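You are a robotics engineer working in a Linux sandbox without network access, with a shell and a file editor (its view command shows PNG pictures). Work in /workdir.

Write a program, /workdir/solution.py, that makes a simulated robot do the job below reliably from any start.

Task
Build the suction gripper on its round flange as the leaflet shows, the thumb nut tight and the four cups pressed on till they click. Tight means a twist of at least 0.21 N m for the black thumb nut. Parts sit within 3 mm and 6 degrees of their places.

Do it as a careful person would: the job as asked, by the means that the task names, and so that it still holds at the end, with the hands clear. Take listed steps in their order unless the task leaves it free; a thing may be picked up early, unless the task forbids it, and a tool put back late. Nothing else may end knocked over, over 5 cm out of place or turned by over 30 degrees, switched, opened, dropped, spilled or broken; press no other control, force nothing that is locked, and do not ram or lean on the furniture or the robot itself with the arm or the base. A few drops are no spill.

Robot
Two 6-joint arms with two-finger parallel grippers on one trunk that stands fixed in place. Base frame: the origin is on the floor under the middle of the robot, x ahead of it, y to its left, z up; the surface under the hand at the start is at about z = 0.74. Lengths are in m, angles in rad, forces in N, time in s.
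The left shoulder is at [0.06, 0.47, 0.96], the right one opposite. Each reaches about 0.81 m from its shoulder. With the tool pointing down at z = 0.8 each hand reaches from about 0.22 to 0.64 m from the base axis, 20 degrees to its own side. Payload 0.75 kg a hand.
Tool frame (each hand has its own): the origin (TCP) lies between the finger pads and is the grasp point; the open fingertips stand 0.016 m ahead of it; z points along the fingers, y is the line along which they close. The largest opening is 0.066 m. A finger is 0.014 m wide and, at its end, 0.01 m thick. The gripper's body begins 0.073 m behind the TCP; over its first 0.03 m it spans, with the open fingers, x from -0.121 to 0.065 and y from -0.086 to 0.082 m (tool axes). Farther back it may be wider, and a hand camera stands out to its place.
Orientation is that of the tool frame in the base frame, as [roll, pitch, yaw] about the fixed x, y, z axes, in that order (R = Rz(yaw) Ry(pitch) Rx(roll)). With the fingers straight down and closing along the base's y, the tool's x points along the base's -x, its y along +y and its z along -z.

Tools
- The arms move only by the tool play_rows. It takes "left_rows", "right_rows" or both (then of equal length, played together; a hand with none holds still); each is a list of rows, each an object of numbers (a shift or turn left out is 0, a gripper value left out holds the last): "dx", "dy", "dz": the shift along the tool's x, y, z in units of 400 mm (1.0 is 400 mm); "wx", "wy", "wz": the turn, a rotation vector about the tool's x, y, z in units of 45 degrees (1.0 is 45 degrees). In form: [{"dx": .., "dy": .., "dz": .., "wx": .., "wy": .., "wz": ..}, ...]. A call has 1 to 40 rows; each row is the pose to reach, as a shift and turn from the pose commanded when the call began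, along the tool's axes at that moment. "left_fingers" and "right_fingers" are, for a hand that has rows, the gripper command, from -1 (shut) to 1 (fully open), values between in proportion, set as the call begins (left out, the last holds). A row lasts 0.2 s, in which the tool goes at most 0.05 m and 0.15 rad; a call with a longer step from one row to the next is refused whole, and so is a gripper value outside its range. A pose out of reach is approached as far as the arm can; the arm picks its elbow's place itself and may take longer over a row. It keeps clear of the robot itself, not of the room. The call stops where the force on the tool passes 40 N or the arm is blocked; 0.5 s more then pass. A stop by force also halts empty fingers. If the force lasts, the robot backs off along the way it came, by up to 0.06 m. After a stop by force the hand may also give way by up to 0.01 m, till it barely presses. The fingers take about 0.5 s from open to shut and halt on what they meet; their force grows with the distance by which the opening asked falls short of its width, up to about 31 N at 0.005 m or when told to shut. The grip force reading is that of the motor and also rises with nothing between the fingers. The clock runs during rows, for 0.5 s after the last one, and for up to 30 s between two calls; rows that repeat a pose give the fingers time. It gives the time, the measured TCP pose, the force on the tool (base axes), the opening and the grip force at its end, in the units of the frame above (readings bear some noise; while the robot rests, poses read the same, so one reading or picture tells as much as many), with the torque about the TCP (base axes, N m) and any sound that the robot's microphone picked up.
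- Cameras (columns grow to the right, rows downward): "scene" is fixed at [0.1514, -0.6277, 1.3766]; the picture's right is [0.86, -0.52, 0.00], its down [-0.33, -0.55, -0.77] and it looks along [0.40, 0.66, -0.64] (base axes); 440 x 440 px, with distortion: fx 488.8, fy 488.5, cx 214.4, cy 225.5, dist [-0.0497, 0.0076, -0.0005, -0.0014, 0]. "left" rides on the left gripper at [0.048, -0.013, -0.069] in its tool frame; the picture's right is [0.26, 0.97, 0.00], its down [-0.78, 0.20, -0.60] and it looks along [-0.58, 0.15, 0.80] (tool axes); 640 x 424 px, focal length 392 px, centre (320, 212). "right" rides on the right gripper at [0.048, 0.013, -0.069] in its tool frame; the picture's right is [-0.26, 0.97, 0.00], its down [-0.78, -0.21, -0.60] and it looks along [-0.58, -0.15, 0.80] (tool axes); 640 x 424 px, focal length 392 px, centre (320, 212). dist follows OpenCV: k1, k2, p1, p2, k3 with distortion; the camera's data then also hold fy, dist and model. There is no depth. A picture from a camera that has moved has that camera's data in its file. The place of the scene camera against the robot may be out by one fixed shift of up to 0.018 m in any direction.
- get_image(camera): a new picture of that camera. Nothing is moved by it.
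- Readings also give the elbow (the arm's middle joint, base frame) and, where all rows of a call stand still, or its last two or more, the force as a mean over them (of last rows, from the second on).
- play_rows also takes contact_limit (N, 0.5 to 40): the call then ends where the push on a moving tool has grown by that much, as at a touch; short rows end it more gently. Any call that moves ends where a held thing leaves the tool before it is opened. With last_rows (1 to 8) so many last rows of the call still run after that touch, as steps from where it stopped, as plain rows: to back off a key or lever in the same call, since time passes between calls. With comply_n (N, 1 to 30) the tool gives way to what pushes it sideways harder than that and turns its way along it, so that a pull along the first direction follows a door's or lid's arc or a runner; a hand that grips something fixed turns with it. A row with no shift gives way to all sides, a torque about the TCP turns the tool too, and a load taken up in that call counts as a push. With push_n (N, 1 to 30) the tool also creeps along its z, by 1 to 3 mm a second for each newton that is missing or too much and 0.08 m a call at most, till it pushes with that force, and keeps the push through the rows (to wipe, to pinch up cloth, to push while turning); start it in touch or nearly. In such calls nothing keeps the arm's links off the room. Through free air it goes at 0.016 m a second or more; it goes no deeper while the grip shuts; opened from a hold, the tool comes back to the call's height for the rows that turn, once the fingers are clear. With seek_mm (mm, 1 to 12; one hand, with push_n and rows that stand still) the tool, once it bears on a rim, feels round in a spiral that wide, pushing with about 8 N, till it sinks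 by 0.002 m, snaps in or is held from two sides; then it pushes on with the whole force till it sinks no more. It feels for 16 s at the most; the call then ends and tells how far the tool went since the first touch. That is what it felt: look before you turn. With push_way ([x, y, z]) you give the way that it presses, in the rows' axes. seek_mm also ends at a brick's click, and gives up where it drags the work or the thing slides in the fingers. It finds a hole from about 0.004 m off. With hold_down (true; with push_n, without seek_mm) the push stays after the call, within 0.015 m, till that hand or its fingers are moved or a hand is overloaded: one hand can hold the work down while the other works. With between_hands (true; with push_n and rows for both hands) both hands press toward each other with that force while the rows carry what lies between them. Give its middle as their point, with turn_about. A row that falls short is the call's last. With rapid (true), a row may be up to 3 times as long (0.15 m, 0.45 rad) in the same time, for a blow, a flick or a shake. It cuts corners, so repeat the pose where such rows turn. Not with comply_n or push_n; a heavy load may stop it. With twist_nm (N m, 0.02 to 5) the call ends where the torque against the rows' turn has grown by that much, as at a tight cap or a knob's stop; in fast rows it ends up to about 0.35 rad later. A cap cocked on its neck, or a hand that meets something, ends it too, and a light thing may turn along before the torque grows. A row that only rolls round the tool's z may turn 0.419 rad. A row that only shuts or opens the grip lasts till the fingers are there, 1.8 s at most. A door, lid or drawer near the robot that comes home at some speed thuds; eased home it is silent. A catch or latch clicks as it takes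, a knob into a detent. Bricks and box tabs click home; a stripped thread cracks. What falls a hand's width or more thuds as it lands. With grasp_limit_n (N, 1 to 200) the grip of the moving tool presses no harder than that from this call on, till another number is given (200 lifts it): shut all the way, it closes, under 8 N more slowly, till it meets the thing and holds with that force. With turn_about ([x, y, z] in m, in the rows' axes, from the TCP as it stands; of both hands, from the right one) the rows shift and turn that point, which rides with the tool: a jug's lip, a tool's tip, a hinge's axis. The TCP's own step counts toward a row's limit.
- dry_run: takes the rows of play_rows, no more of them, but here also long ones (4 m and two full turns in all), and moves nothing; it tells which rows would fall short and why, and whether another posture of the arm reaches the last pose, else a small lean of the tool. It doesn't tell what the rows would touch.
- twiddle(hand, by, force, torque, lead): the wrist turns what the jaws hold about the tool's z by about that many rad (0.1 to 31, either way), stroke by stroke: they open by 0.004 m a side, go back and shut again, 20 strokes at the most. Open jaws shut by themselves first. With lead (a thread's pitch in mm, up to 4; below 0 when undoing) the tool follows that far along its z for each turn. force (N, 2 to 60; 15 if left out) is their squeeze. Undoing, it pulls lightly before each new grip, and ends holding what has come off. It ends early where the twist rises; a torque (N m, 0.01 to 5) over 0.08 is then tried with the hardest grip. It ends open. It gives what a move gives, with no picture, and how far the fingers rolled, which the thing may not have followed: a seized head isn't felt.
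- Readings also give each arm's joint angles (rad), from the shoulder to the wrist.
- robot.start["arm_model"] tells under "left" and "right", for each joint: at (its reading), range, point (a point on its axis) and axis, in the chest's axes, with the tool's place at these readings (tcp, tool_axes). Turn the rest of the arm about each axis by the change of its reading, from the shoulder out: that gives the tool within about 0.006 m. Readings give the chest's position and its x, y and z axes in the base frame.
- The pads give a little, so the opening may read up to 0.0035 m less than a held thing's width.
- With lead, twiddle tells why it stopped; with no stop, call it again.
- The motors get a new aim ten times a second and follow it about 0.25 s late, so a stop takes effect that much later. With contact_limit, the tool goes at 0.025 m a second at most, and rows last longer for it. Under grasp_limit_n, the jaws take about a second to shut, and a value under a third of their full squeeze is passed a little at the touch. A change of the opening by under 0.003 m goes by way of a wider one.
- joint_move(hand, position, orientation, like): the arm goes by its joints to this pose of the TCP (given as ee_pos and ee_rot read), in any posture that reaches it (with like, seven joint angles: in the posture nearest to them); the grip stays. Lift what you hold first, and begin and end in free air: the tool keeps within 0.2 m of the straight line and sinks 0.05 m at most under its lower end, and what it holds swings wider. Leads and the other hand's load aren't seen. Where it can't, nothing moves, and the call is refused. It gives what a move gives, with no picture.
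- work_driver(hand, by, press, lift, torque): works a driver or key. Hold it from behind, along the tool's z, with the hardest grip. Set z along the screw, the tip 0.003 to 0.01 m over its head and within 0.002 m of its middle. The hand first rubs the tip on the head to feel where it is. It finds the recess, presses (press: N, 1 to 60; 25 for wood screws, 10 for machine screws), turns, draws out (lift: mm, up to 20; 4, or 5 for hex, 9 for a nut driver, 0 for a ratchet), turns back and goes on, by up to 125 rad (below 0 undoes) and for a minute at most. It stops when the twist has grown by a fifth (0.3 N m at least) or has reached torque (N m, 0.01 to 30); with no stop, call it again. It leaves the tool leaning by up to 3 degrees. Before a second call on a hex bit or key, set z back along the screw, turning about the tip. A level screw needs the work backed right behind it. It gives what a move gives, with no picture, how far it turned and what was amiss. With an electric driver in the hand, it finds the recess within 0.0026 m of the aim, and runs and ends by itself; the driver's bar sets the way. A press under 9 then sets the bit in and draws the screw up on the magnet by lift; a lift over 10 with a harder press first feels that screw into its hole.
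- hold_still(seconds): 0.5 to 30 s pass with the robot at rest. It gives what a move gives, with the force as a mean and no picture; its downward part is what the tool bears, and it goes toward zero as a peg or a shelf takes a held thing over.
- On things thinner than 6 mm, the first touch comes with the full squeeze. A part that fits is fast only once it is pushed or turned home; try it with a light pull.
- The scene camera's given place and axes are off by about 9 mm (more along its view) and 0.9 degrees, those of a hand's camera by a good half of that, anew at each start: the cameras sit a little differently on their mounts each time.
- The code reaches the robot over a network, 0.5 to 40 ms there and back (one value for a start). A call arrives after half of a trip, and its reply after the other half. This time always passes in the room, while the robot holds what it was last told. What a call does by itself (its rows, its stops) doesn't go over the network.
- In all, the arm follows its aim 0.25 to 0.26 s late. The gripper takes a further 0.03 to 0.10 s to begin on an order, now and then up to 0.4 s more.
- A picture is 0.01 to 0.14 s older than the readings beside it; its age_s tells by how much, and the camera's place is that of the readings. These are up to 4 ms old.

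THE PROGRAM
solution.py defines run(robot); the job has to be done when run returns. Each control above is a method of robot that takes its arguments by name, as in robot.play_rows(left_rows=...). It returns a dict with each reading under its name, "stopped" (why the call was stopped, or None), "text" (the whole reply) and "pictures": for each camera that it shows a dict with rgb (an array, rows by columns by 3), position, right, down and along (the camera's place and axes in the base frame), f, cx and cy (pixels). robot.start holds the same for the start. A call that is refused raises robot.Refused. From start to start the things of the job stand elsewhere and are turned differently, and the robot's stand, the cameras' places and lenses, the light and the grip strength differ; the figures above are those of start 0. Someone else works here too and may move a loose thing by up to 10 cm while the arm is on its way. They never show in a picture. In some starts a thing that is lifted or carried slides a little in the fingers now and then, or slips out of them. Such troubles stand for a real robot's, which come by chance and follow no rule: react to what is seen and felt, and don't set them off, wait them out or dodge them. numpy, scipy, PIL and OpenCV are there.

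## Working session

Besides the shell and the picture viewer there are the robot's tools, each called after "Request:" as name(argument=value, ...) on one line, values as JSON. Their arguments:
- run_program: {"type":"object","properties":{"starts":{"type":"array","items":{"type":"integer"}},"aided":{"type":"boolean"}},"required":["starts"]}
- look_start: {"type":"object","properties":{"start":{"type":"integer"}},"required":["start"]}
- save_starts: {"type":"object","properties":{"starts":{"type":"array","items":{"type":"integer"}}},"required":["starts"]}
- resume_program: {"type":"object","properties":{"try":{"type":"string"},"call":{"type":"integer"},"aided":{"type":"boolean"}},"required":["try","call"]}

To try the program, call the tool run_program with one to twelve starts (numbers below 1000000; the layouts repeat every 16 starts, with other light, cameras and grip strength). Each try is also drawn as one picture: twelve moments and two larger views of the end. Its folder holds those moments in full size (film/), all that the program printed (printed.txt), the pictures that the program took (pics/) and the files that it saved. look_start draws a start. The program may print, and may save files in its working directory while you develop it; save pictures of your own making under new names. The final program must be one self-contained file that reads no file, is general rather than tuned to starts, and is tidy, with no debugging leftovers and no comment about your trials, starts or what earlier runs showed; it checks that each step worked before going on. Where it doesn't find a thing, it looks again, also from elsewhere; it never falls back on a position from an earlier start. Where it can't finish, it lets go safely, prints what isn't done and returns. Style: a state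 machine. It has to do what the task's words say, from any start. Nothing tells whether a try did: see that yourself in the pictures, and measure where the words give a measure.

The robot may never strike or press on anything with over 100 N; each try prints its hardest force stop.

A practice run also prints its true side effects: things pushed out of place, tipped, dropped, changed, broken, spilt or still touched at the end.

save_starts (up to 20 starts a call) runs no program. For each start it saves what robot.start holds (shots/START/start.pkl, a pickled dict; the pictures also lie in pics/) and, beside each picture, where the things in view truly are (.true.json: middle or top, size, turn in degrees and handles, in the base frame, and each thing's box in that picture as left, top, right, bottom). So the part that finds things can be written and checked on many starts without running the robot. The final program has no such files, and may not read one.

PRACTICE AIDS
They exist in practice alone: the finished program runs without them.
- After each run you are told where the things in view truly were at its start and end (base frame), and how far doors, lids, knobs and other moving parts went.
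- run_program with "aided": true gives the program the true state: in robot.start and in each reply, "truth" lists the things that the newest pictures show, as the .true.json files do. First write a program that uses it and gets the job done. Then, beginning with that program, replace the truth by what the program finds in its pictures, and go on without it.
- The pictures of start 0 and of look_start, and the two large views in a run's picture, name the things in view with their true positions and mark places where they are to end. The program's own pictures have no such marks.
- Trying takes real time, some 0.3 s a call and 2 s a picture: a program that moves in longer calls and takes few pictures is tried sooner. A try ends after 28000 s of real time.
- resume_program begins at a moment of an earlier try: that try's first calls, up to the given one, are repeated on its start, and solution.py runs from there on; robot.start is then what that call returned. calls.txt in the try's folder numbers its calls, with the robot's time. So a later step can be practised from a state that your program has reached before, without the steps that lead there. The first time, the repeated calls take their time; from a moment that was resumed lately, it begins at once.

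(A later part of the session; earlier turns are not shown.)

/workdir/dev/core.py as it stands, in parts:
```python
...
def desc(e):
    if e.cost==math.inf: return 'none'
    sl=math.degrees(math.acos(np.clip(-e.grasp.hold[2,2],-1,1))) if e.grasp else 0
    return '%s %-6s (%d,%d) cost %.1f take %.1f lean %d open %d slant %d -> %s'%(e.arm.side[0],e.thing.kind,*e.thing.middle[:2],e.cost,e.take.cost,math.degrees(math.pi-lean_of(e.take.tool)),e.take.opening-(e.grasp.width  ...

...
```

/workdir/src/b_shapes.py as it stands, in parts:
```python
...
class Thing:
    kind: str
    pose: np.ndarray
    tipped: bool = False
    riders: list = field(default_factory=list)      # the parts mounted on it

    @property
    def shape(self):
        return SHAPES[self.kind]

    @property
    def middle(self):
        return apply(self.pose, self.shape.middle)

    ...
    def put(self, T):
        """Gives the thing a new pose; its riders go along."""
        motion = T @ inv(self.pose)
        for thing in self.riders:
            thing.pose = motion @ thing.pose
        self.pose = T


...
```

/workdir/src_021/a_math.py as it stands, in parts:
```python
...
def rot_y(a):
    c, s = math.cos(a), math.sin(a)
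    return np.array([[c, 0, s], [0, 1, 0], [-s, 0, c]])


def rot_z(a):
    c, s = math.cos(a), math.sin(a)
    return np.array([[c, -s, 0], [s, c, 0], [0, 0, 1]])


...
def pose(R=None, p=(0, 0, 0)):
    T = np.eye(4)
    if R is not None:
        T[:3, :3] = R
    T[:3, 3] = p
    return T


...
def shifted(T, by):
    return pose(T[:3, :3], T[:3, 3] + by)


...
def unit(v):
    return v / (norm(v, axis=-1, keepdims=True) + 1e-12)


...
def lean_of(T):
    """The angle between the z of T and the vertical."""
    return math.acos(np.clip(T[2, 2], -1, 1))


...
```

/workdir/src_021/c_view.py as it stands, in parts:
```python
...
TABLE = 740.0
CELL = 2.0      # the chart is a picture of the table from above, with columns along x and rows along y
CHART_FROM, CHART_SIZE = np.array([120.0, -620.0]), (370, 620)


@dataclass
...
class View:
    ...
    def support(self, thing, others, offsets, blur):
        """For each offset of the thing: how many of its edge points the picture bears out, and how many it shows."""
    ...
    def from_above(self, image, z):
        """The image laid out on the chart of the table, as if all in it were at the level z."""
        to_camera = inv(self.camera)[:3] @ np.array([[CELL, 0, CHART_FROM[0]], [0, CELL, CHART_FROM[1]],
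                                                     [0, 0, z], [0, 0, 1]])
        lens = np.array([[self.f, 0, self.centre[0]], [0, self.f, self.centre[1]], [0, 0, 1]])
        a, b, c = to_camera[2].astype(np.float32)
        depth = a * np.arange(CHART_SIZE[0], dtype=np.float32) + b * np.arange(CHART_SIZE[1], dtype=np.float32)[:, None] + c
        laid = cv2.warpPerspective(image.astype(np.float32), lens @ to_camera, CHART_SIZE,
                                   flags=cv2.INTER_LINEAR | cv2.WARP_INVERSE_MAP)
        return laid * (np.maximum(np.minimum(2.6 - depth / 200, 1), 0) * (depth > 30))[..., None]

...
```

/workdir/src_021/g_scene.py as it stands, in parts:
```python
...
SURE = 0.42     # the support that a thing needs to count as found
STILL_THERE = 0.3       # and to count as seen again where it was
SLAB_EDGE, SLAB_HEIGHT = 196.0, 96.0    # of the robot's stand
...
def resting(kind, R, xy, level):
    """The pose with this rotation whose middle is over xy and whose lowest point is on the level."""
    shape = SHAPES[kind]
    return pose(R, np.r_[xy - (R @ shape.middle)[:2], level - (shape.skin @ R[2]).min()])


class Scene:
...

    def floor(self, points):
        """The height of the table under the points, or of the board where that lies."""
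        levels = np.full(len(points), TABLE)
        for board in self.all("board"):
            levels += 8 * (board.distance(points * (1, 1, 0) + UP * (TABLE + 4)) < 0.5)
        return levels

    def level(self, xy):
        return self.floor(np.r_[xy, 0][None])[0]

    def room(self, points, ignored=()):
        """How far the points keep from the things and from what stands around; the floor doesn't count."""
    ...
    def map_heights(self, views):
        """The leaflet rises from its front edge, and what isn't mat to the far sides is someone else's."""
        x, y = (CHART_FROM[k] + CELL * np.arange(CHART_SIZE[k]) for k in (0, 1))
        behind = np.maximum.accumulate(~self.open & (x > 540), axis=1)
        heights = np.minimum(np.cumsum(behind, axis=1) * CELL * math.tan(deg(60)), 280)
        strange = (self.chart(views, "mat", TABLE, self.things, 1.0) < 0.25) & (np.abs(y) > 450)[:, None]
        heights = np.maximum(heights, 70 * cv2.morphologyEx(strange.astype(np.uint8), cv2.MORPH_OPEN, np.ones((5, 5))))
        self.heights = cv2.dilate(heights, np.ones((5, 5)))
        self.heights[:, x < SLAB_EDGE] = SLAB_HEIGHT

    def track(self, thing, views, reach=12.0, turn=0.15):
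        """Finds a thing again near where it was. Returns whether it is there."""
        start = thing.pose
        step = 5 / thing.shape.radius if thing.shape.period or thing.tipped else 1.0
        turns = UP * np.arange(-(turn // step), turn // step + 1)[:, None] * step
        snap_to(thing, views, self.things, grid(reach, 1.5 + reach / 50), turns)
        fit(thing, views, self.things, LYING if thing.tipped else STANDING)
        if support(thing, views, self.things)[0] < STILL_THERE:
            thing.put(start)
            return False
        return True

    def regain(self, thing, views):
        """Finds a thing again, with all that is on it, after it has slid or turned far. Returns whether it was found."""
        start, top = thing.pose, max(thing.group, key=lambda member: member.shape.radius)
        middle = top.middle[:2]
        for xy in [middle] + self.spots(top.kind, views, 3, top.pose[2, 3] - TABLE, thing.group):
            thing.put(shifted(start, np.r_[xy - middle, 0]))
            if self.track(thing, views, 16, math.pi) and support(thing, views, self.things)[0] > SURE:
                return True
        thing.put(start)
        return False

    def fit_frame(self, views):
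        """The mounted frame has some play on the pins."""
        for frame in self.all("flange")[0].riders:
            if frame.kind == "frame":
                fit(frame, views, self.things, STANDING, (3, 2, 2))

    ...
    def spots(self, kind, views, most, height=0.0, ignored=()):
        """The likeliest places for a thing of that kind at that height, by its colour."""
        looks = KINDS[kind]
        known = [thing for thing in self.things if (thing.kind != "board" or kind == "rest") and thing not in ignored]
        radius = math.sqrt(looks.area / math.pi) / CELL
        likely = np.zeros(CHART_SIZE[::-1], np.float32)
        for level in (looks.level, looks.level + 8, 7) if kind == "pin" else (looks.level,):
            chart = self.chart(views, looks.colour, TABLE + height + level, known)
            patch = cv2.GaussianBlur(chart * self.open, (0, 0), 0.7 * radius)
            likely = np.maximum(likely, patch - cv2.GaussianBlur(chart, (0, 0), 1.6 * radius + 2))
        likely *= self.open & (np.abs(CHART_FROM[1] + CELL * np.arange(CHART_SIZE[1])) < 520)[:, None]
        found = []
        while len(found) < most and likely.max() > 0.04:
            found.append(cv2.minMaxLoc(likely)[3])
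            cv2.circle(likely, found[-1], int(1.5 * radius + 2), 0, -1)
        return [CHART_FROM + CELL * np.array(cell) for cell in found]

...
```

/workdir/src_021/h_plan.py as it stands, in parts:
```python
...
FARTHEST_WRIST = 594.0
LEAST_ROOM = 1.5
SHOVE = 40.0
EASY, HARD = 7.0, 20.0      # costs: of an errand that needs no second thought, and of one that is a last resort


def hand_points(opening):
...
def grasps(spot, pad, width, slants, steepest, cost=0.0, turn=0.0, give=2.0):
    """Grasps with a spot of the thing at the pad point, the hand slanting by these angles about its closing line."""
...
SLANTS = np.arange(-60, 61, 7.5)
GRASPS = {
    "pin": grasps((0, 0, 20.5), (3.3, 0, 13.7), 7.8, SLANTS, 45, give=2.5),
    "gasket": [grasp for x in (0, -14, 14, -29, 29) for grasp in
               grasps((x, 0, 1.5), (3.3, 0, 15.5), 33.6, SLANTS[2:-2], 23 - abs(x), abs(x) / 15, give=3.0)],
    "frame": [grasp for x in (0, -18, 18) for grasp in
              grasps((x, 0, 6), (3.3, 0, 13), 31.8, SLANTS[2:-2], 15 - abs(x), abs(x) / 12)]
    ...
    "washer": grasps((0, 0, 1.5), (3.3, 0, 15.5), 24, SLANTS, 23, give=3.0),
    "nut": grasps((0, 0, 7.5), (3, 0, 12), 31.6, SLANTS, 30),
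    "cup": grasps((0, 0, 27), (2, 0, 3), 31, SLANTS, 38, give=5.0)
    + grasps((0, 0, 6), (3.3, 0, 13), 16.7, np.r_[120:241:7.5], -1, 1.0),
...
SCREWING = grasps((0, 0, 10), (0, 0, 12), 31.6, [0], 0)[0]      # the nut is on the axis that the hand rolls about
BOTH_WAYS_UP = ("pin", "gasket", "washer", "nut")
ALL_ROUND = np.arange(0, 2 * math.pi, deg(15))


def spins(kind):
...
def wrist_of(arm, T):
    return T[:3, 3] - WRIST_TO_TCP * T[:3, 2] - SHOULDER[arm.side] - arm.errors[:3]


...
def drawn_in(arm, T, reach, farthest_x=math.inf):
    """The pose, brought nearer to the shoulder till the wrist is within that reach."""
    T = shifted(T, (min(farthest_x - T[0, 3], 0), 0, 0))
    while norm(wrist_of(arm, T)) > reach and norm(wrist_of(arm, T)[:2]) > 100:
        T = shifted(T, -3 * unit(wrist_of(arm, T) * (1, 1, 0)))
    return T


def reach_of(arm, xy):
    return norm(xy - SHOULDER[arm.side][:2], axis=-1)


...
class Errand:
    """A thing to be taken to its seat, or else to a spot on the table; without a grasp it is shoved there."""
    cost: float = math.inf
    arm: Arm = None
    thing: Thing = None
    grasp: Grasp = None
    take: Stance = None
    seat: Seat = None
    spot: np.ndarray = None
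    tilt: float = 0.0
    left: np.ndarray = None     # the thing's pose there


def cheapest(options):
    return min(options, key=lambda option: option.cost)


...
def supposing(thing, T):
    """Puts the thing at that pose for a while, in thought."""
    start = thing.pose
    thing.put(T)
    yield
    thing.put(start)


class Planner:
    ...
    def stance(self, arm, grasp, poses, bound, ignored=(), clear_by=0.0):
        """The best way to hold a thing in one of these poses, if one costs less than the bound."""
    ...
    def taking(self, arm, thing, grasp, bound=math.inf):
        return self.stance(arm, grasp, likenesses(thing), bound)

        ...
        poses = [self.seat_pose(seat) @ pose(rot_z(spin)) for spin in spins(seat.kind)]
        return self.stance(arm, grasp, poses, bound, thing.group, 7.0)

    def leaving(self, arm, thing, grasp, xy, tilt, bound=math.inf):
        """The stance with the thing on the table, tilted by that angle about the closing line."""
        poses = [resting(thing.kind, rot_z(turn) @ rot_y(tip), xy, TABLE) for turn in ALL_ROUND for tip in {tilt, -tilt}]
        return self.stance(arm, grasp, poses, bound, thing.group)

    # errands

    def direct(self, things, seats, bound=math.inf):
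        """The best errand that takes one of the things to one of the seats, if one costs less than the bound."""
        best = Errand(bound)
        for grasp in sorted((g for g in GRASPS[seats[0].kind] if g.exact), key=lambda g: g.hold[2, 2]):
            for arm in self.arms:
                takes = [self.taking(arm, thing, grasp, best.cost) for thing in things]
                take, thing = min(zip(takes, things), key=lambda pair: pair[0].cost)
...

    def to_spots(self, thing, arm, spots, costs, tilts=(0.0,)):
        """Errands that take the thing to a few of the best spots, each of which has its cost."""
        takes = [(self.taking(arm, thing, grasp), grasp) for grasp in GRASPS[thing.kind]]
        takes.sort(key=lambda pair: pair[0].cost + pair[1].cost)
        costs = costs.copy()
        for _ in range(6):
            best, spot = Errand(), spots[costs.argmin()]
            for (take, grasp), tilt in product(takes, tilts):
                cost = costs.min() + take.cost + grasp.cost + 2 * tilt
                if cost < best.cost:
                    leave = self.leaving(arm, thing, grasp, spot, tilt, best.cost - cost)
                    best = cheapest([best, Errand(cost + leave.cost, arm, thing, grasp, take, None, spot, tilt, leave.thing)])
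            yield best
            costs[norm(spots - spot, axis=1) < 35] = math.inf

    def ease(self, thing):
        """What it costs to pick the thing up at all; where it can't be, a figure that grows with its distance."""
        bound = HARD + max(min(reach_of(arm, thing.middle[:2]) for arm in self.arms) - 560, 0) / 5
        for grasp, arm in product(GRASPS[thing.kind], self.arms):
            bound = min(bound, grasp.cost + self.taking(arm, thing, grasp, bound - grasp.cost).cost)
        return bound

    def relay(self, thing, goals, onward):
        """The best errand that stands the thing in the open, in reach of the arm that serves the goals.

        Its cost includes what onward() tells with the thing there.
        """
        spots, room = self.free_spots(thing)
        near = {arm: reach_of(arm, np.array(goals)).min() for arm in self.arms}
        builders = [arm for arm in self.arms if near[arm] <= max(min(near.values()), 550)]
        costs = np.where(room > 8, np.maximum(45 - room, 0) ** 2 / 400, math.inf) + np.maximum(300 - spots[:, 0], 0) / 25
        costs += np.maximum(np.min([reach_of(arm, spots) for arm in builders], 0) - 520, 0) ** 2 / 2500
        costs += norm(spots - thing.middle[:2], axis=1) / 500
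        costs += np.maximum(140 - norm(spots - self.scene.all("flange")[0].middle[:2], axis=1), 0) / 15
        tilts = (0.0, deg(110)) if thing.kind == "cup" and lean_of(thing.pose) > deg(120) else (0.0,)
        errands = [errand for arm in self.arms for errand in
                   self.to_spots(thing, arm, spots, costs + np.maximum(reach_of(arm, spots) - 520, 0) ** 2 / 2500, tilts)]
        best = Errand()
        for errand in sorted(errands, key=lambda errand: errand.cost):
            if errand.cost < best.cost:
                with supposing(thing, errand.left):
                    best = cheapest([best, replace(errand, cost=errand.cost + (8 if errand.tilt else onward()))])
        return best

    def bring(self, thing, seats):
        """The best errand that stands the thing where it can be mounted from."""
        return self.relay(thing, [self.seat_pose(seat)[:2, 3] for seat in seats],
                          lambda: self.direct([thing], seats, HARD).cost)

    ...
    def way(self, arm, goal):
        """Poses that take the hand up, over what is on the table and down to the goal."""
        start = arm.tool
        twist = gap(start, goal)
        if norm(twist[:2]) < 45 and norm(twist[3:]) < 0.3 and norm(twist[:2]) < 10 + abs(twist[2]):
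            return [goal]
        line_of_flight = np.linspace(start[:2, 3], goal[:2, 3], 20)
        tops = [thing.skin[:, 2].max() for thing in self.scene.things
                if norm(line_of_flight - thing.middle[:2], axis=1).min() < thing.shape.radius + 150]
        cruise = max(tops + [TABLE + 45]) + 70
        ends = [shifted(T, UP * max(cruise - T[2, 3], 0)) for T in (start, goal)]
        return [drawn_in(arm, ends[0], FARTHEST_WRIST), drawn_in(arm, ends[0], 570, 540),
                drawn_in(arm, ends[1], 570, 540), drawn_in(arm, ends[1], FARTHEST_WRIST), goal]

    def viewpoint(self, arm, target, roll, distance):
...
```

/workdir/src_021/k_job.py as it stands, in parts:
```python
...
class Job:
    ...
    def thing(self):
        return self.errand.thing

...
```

View /workdir/pics/a.png

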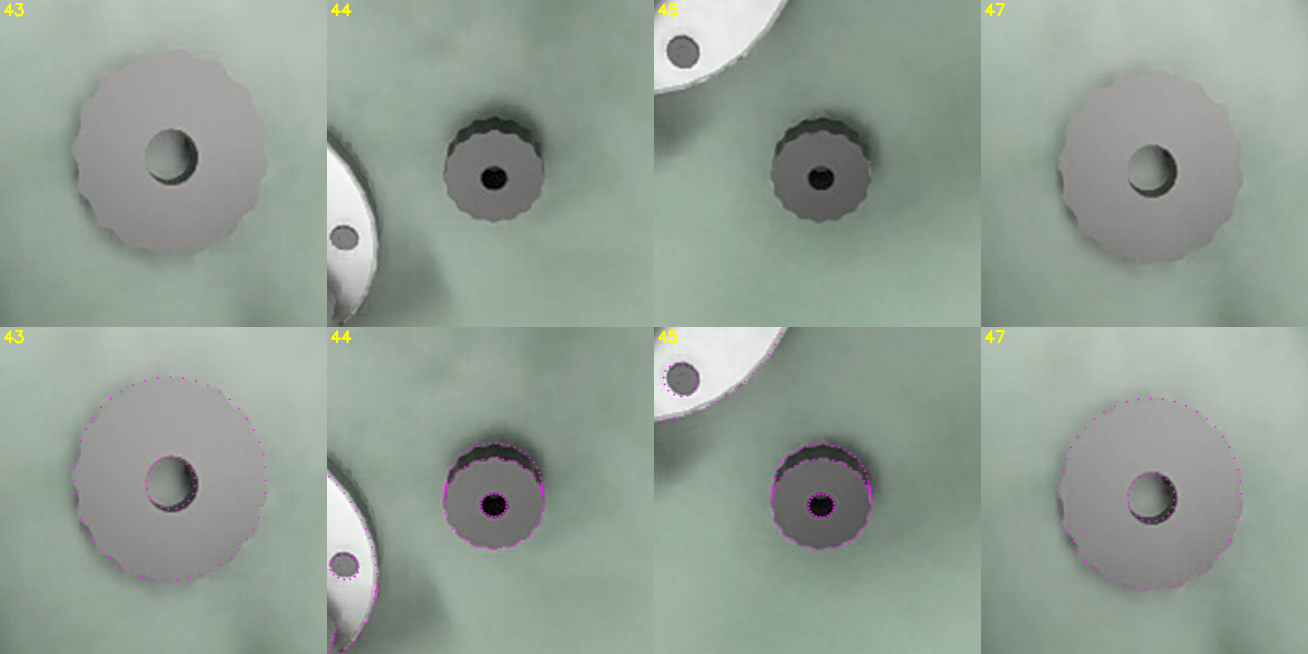

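```bash
cd /workdir && python - <<'E'
def sub(s,a,b,n=1):
    assert s.count(a)>=1,a
    return s.replace(a,b)
p='src/b_shapes.py'; s=open(p).read()
s=sub(s,'''    riders: list = field(default_factory=list)      # the parts mounted on it
''','''    faint: bool = False     # whether it is known to show badly from close by
    riders: list = field(default_factory=list)      # the parts mounted on it
''')
open(p,'w').write(s)

p='src/g_scene.py'; s=open(p).read()
s=sub(s,'''    def floor(self, points):
        """The height of the table under the points, or of the board where that lies."""''','''    def floor(self, points, margin=2.5):
        """The height of the table under the points, or of the board where that lies within the margin."""''')
s=sub(s,"UP * (TABLE + 4)) < 0.5)","UP * (TABLE + 4)) < margin)")
s=sub(s,"return self.floor(np.r_[xy, 0][None])[0]","return self.floor(np.r_[xy, 0][None], 0.5)[0]")
s=sub(s,'''        if support(thing, views, self.things)[0] < STILL_THERE:
            thing.put(start)''','''        if support(thing, views, self.things)[0] < STILL_THERE / (2 if thing.faint else 1):
            thing.put(start)''')
a=s.index('    def regain(self'); b=s.index('    def fit_frame')
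s=s[:a]+'''    def follow_up(self, thing, views, reach=12.0, turn=0.15):
        """Like track, for a thing that has to show clearly."""
        start = thing.pose
        if self.track(thing, views, reach, turn) and support(thing, views, self.things)[0] > SURE:
            return True
        thing.put(start)
        return False

    def regain(self, thing, views):
        """Finds a thing again, with all that is on it, even if it has slid or turned far. Returns whether it was found."""
        start, top = thing.pose, max(thing.group, key=lambda member: member.shape.radius)
        if self.follow_up(thing, views) and support(thing, views, self.things)[0] > 0.6:
            return True
        thing.put(start)
        middle = top.middle[:2]
        for xy in [middle] + self.spots(top.kind, views, 3, top.pose[2, 3] - TABLE, thing.group):
            thing.put(shifted(start, np.r_[xy - middle, 0]))
            if self.follow_up(thing, views, 16, math.pi):
                return True
        thing.put(start)
        return False

'''+s[b:]
s=sub(s,'''        likely *= self.open & (np.abs(CHART_FROM[1] + CELL * np.arange(CHART_SIZE[1])) < 520)[:, None]
''','''        likely *= self.open & (self.heights < 15) & (np.abs(CHART_Y) < 520)[:, None] & (CHART_X < 700)
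''')
s=sub(s,'''        x, y = (CHART_FROM[k] + CELL * np.arange(CHART_SIZE[k]) for k in (0, 1))
        behind = np.maximum.accumulate(~self.open & (x > 540), axis=1)''','''        behind = np.maximum.accumulate(~self.open & (CHART_X > 540), axis=1)''')
s=sub(s,"(np.abs(y) > 450)","(np.abs(CHART_Y) > 450)")
s=sub(s,"self.heights[:, x < SLAB_EDGE]","self.heights[:, CHART_X < SLAB_EDGE]")
open(p,'w').write(s)

p='src/c_view.py'; s=open(p).read()
s=sub(s,'''CHART_FROM, CHART_SIZE = np.array([120.0, -620.0]), (370, 620)
''','''CHART_FROM, CHART_SIZE = np.array([120.0, -620.0]), (370, 620)
CHART_X, CHART_Y = (CHART_FROM[k] + CELL * np.arange(CHART_SIZE[k]) for k in (0, 1))
''')
s=sub(s,'''        a, b, c = to_camera[2].astype(np.float32)
        depth = a * np.arange(CHART_SIZE[0], dtype=np.float32) + b * np.arange(CHART_SIZE[1], dtype=np.float32)[:, None] + c
''','''        columns, rows = (np.arange(count, dtype=np.float32) for count in CHART_SIZE)
        a, b, c = to_camera[2].astype(np.float32)
        depth = a * columns + b * rows[:, None] + c
''')
open(p,'w').write(s)

p='src/h_plan.py'; s=open(p).read()
s=sub(s,'''SHOVE = 40.0
''','''SHOVE = 40.0
LIFTS_WITHIN = 535.0        # the leverage up to which a shoulder can raise the flange
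FLANGE_WEIGHT = 5.2
''')
s=sub(s,'''    "pin": grasps((0, 0, 20.5), (3.3, 0, 13.7), 7.8, SLANTS, 45, give=2.5),''','''    "pin": grasps((0, 0, 20.5), (3.3, 0, 13.7), 7.8, SLANTS, 45, give=2.5)
    + grasps((0, 0, 15), (3.3, 0, 13.7), 7.8, (-90, -70, 70, 90), -1, 1.0),''')
s=sub(s,'''    "nut": grasps((0, 0, 7.5), (3, 0, 12), 31.6, SLANTS, 30),''','''    "nut": grasps((0, 0, 7.5), (3, 0, 12), 31.6, SLANTS, 30)
    + grasps((0, 0, 9), (3, 0, 12), 31.6, np.r_[120:241:7.5], -1, 1.0),''')
s=sub(s,'''BOTH_WAYS_UP = ("pin", "gasket", "washer", "nut")
''','''BOTH_WAYS_UP = ("pin", "gasket", "washer")
ON_ITS_SIDE = {"pin": deg(90), "nut": deg(90), "cup": deg(100)}     # how far a thing is tilted to be laid down
''')
s=sub(s,'''def reach_of(arm, xy):''','''def leverage(arm, T):
    """A measure of the torque that the hand and its load put on the shoulder."""
    return 0.7 * norm(wrist_of(arm, T)[:2]) + 0.3 * reach_of(arm, T[:2, 3])


def reach_of(arm, xy):''')
s=sub(s,'''    tilt: float = 0.0
    left: np.ndarray = None     # the thing's pose there
''','''    attitudes: list = None      # the rotations that the thing may be given there
    left: np.ndarray = None     # and its pose as planned
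''')
a=s.index('    def leaving(self'); b=s.index('    # errands')
s=s[:a]+'''    def leaving(self, arm, thing, grasp, xy, rotations, bound=math.inf):
        return self.stance(arm, grasp, [resting(thing.kind, R, xy, TABLE) for R in rotations], bound, thing.group)

    def drag(self, arm, thing, T):
        """A shift over the mat, through free room, that brings a heavy thing as near to lifting reach as may be."""
        inward, shifts = -unit(wrist_of(arm, T) * (1, 1, 0)), [np.zeros(3)]
        for turn in np.radians([0, -20, 20, -40, 40, -60, 60]) if leverage(arm, T) > LIFTS_WITHIN else ():
            for shift in np.arange(5, 75, 5)[:, None] * (rot_z(turn) @ inward):
                skin = np.vstack([member.skin for member in thing.group]) + shift
                if self.scene.room(skin, thing.group) < 4 or self.scene.floor(skin, 4).max() > TABLE:
                    break
                shifts.append(shift)
        return min(shifts, key=lambda shift: max(leverage(arm, shifted(T, shift)), LIFTS_WITHIN) + norm(shift) / 10)

'''+s[b:]
a=s.index('    def to_spots(self'); b=s.index('    def ease(self')
s=s[:a]+'''    def to_spots(self, thing, arm, spots, costs, choices=(UPRIGHT,)):
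        """Errands that take the thing to a few of the best spots, each of which has its cost.

        There is one for each choice of the rotations that it may be given.
        """
        takes = [(self.taking(arm, thing, grasp), grasp) for grasp in GRASPS[thing.kind]]
        takes = [(take.cost + grasp.cost + self.heft(arm, thing, take), take, grasp) for take, grasp in takes]
        takes.sort(key=lambda entry: entry[0])
        costs = costs.copy()
        for _ in range(6):
            spot = spots[costs.argmin()]
            for rotations in choices:
                best = Errand()
                for cost, take, grasp in takes:
                    cost += costs.min()
                    if cost < best.cost:
                        leave = self.leaving(arm, thing, grasp, spot, rotations, best.cost - cost)
                        errand = Errand(cost + leave.cost, arm, thing, grasp, take, None, spot, rotations, leave.thing)
                        best = cheapest([best, errand])
                yield best
            costs[norm(spots - spot, axis=1) < 35] = math.inf

    def heft(self, arm, thing, take):
        """What speaks against lifting the thing from that stance."""
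        if thing.kind != "flange" or take.tool is None:
            return 0.0
        shift = self.drag(arm, thing, take.tool)
        beyond = leverage(arm, shifted(take.tool, shift)) - LIFTS_WITHIN
        return norm(shift) / 25 + max(beyond, 0) ** 2 / 40 if beyond < 25 else math.inf

'''+s[b:]
s=sub(s,'''ALL_ROUND = np.arange(0, 2 * math.pi, deg(15))
''','''ALL_ROUND = np.arange(0, 2 * math.pi, deg(15))
UPRIGHT = [rot_z(turn) for turn in ALL_ROUND]
''')
a=s.index('        tilts = (0.0, deg(110))'); b=s.index('    def bring(self')
s=s[:a]+'''        choices = [UPRIGHT]
        if thing.kind in ON_ITS_SIDE and lean_of(thing.pose) > deg(50):
            choices += [[rot_z(turn + half) @ rot_y(sign * ON_ITS_SIDE[thing.kind]) for half in (0, math.pi)
                         for sign in (-1, 1)] for turn in ALL_ROUND[:12:3]]
        errands = [errand for arm in self.arms for errand in self.to_spots(
            thing, arm, spots, costs + np.maximum(reach_of(arm, spots) - 520, 0) ** 2 / 2500, choices)]
        best, upside_down = Errand(), lean_of(thing.pose) > deg(120)
        for errand in sorted(errands, key=lambda errand: errand.cost)[:16]:
            if errand.cost < best.cost:
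                with supposing(thing, errand.left):
                    cost = errand.cost + (8 if upside_down and errand.attitudes is not UPRIGHT else onward())
                best = cheapest([best, replace(errand, cost=cost)])
        return best

'''+s[b:]
s=sub(s,'''"""The best errand that stands the thing in the open, in reach''','''"""The best errand that puts the thing down in the open, in reach''')
s=sub(s,'''        cruise = max(tops + [TABLE + 45]) + 70
        ends = [shifted(T, UP * max(cruise - T[2, 3], 0)) for T in (start, goal)]
        return [drawn_in(arm, ends[0], FARTHEST_WRIST), drawn_in(arm, ends[0], 570, 540),
                drawn_in(arm, ends[1], 570, 540), drawn_in(arm, ends[1], FARTHEST_WRIST), goal]
''','''        cruise, reach = max(tops + [TABLE + 45]) + (95 if arm.load else 70), 540 if arm.load else 570
        ends = [shifted(T, UP * max(cruise - T[2, 3], 0)) for T in (start, goal)]
        return [drawn_in(arm, ends[0], FARTHEST_WRIST), drawn_in(arm, ends[0], reach, 540),
                drawn_in(arm, ends[1], reach, 540), drawn_in(arm, ends[1], FARTHEST_WRIST), goal]
''')
open(p,'w').write(s)
p='dev/core.py'; s=open(p).read()
s=sub(s,"round(e.tilt,1)","round(math.degrees(lean_of(e.left))) if e.left is not None else 0")
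open(p,'w').write(s)
E
cat dev/p1.py
```

```text
# offline: play the plan on a surveyed scene (N), on true places (tN) or on a dumped job (RUN:n)
from core import *
import sys,time
LOG[0]=sys.stdout if os.environ.get('V') else None
def load(arg):
    if ':' in arg: return load_job(*arg.split(':'))
    st=16 if arg[0]=='t' else int(arg)
    S,V=pickle.load(open(f'/workdir/dev/scene{st}.pkl','rb'))
    for t in S.things: t.riders=[]
    S.map_heights(V)
    if arg[0]=='t':
        S.things=true_things(truth_of(int(arg[1:]))); S.heights[:,60:255]=0; S.heights[80:540,255:270]=0; S.open[80:540,40:270]=True
        for a in S.arms.values(): a.errors[:]=0
    J=Job.__new__(Job); J.scene=S; J.arms=S.arms; J.planner=Planner(S); J.seats=leaflet(); J.moves=Counter(); return J
def play(J,most=30):
    S,P,fl=J.scene,J.planner,J.flange
    for n in range(most):
        seat=next((s for s in J.seats if not s.part),None)
        if not seat: break
        t0=time.time(); e=J.plan(seat)
        if e.cost>5 or not e.seat: print('  ',seat.kind,desc(e),'%.0fs'%(time.time()-t0))
        if e.cost==math.inf:
            t=J.loose(seat.kind)[0]; seat.part=t; t.put(P.seat_pose(seat)); fl.riders.append(t); continue
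        t=e.thing
        if e.seat: e.seat.part=t; t.put(P.seat_pose(e.seat)); fl.riders.append(t); continue
        J.moves[t]+=1
        if e.grasp:
            T=e.left
            if e.tilt: T=resting('cup',rot_z(heading(T[:3,2]))@rot_y(deg(70)),e.spot,TABLE)
        else:
            R=t.pose[:3,:3]; R=R if t.kind in('pin','cup') else turn_onto(R[:,2],UP*np.sign(R[2,2]))@R
            T=resting(t.kind,R,t.middle[:2]+(e.spot-e.take.tool[:2,3])*.85,TABLE)
        t.put(T)
if __name__=='__main__':
  for arg in sys.argv[1:]: print('==',arg); play(load(arg))
```

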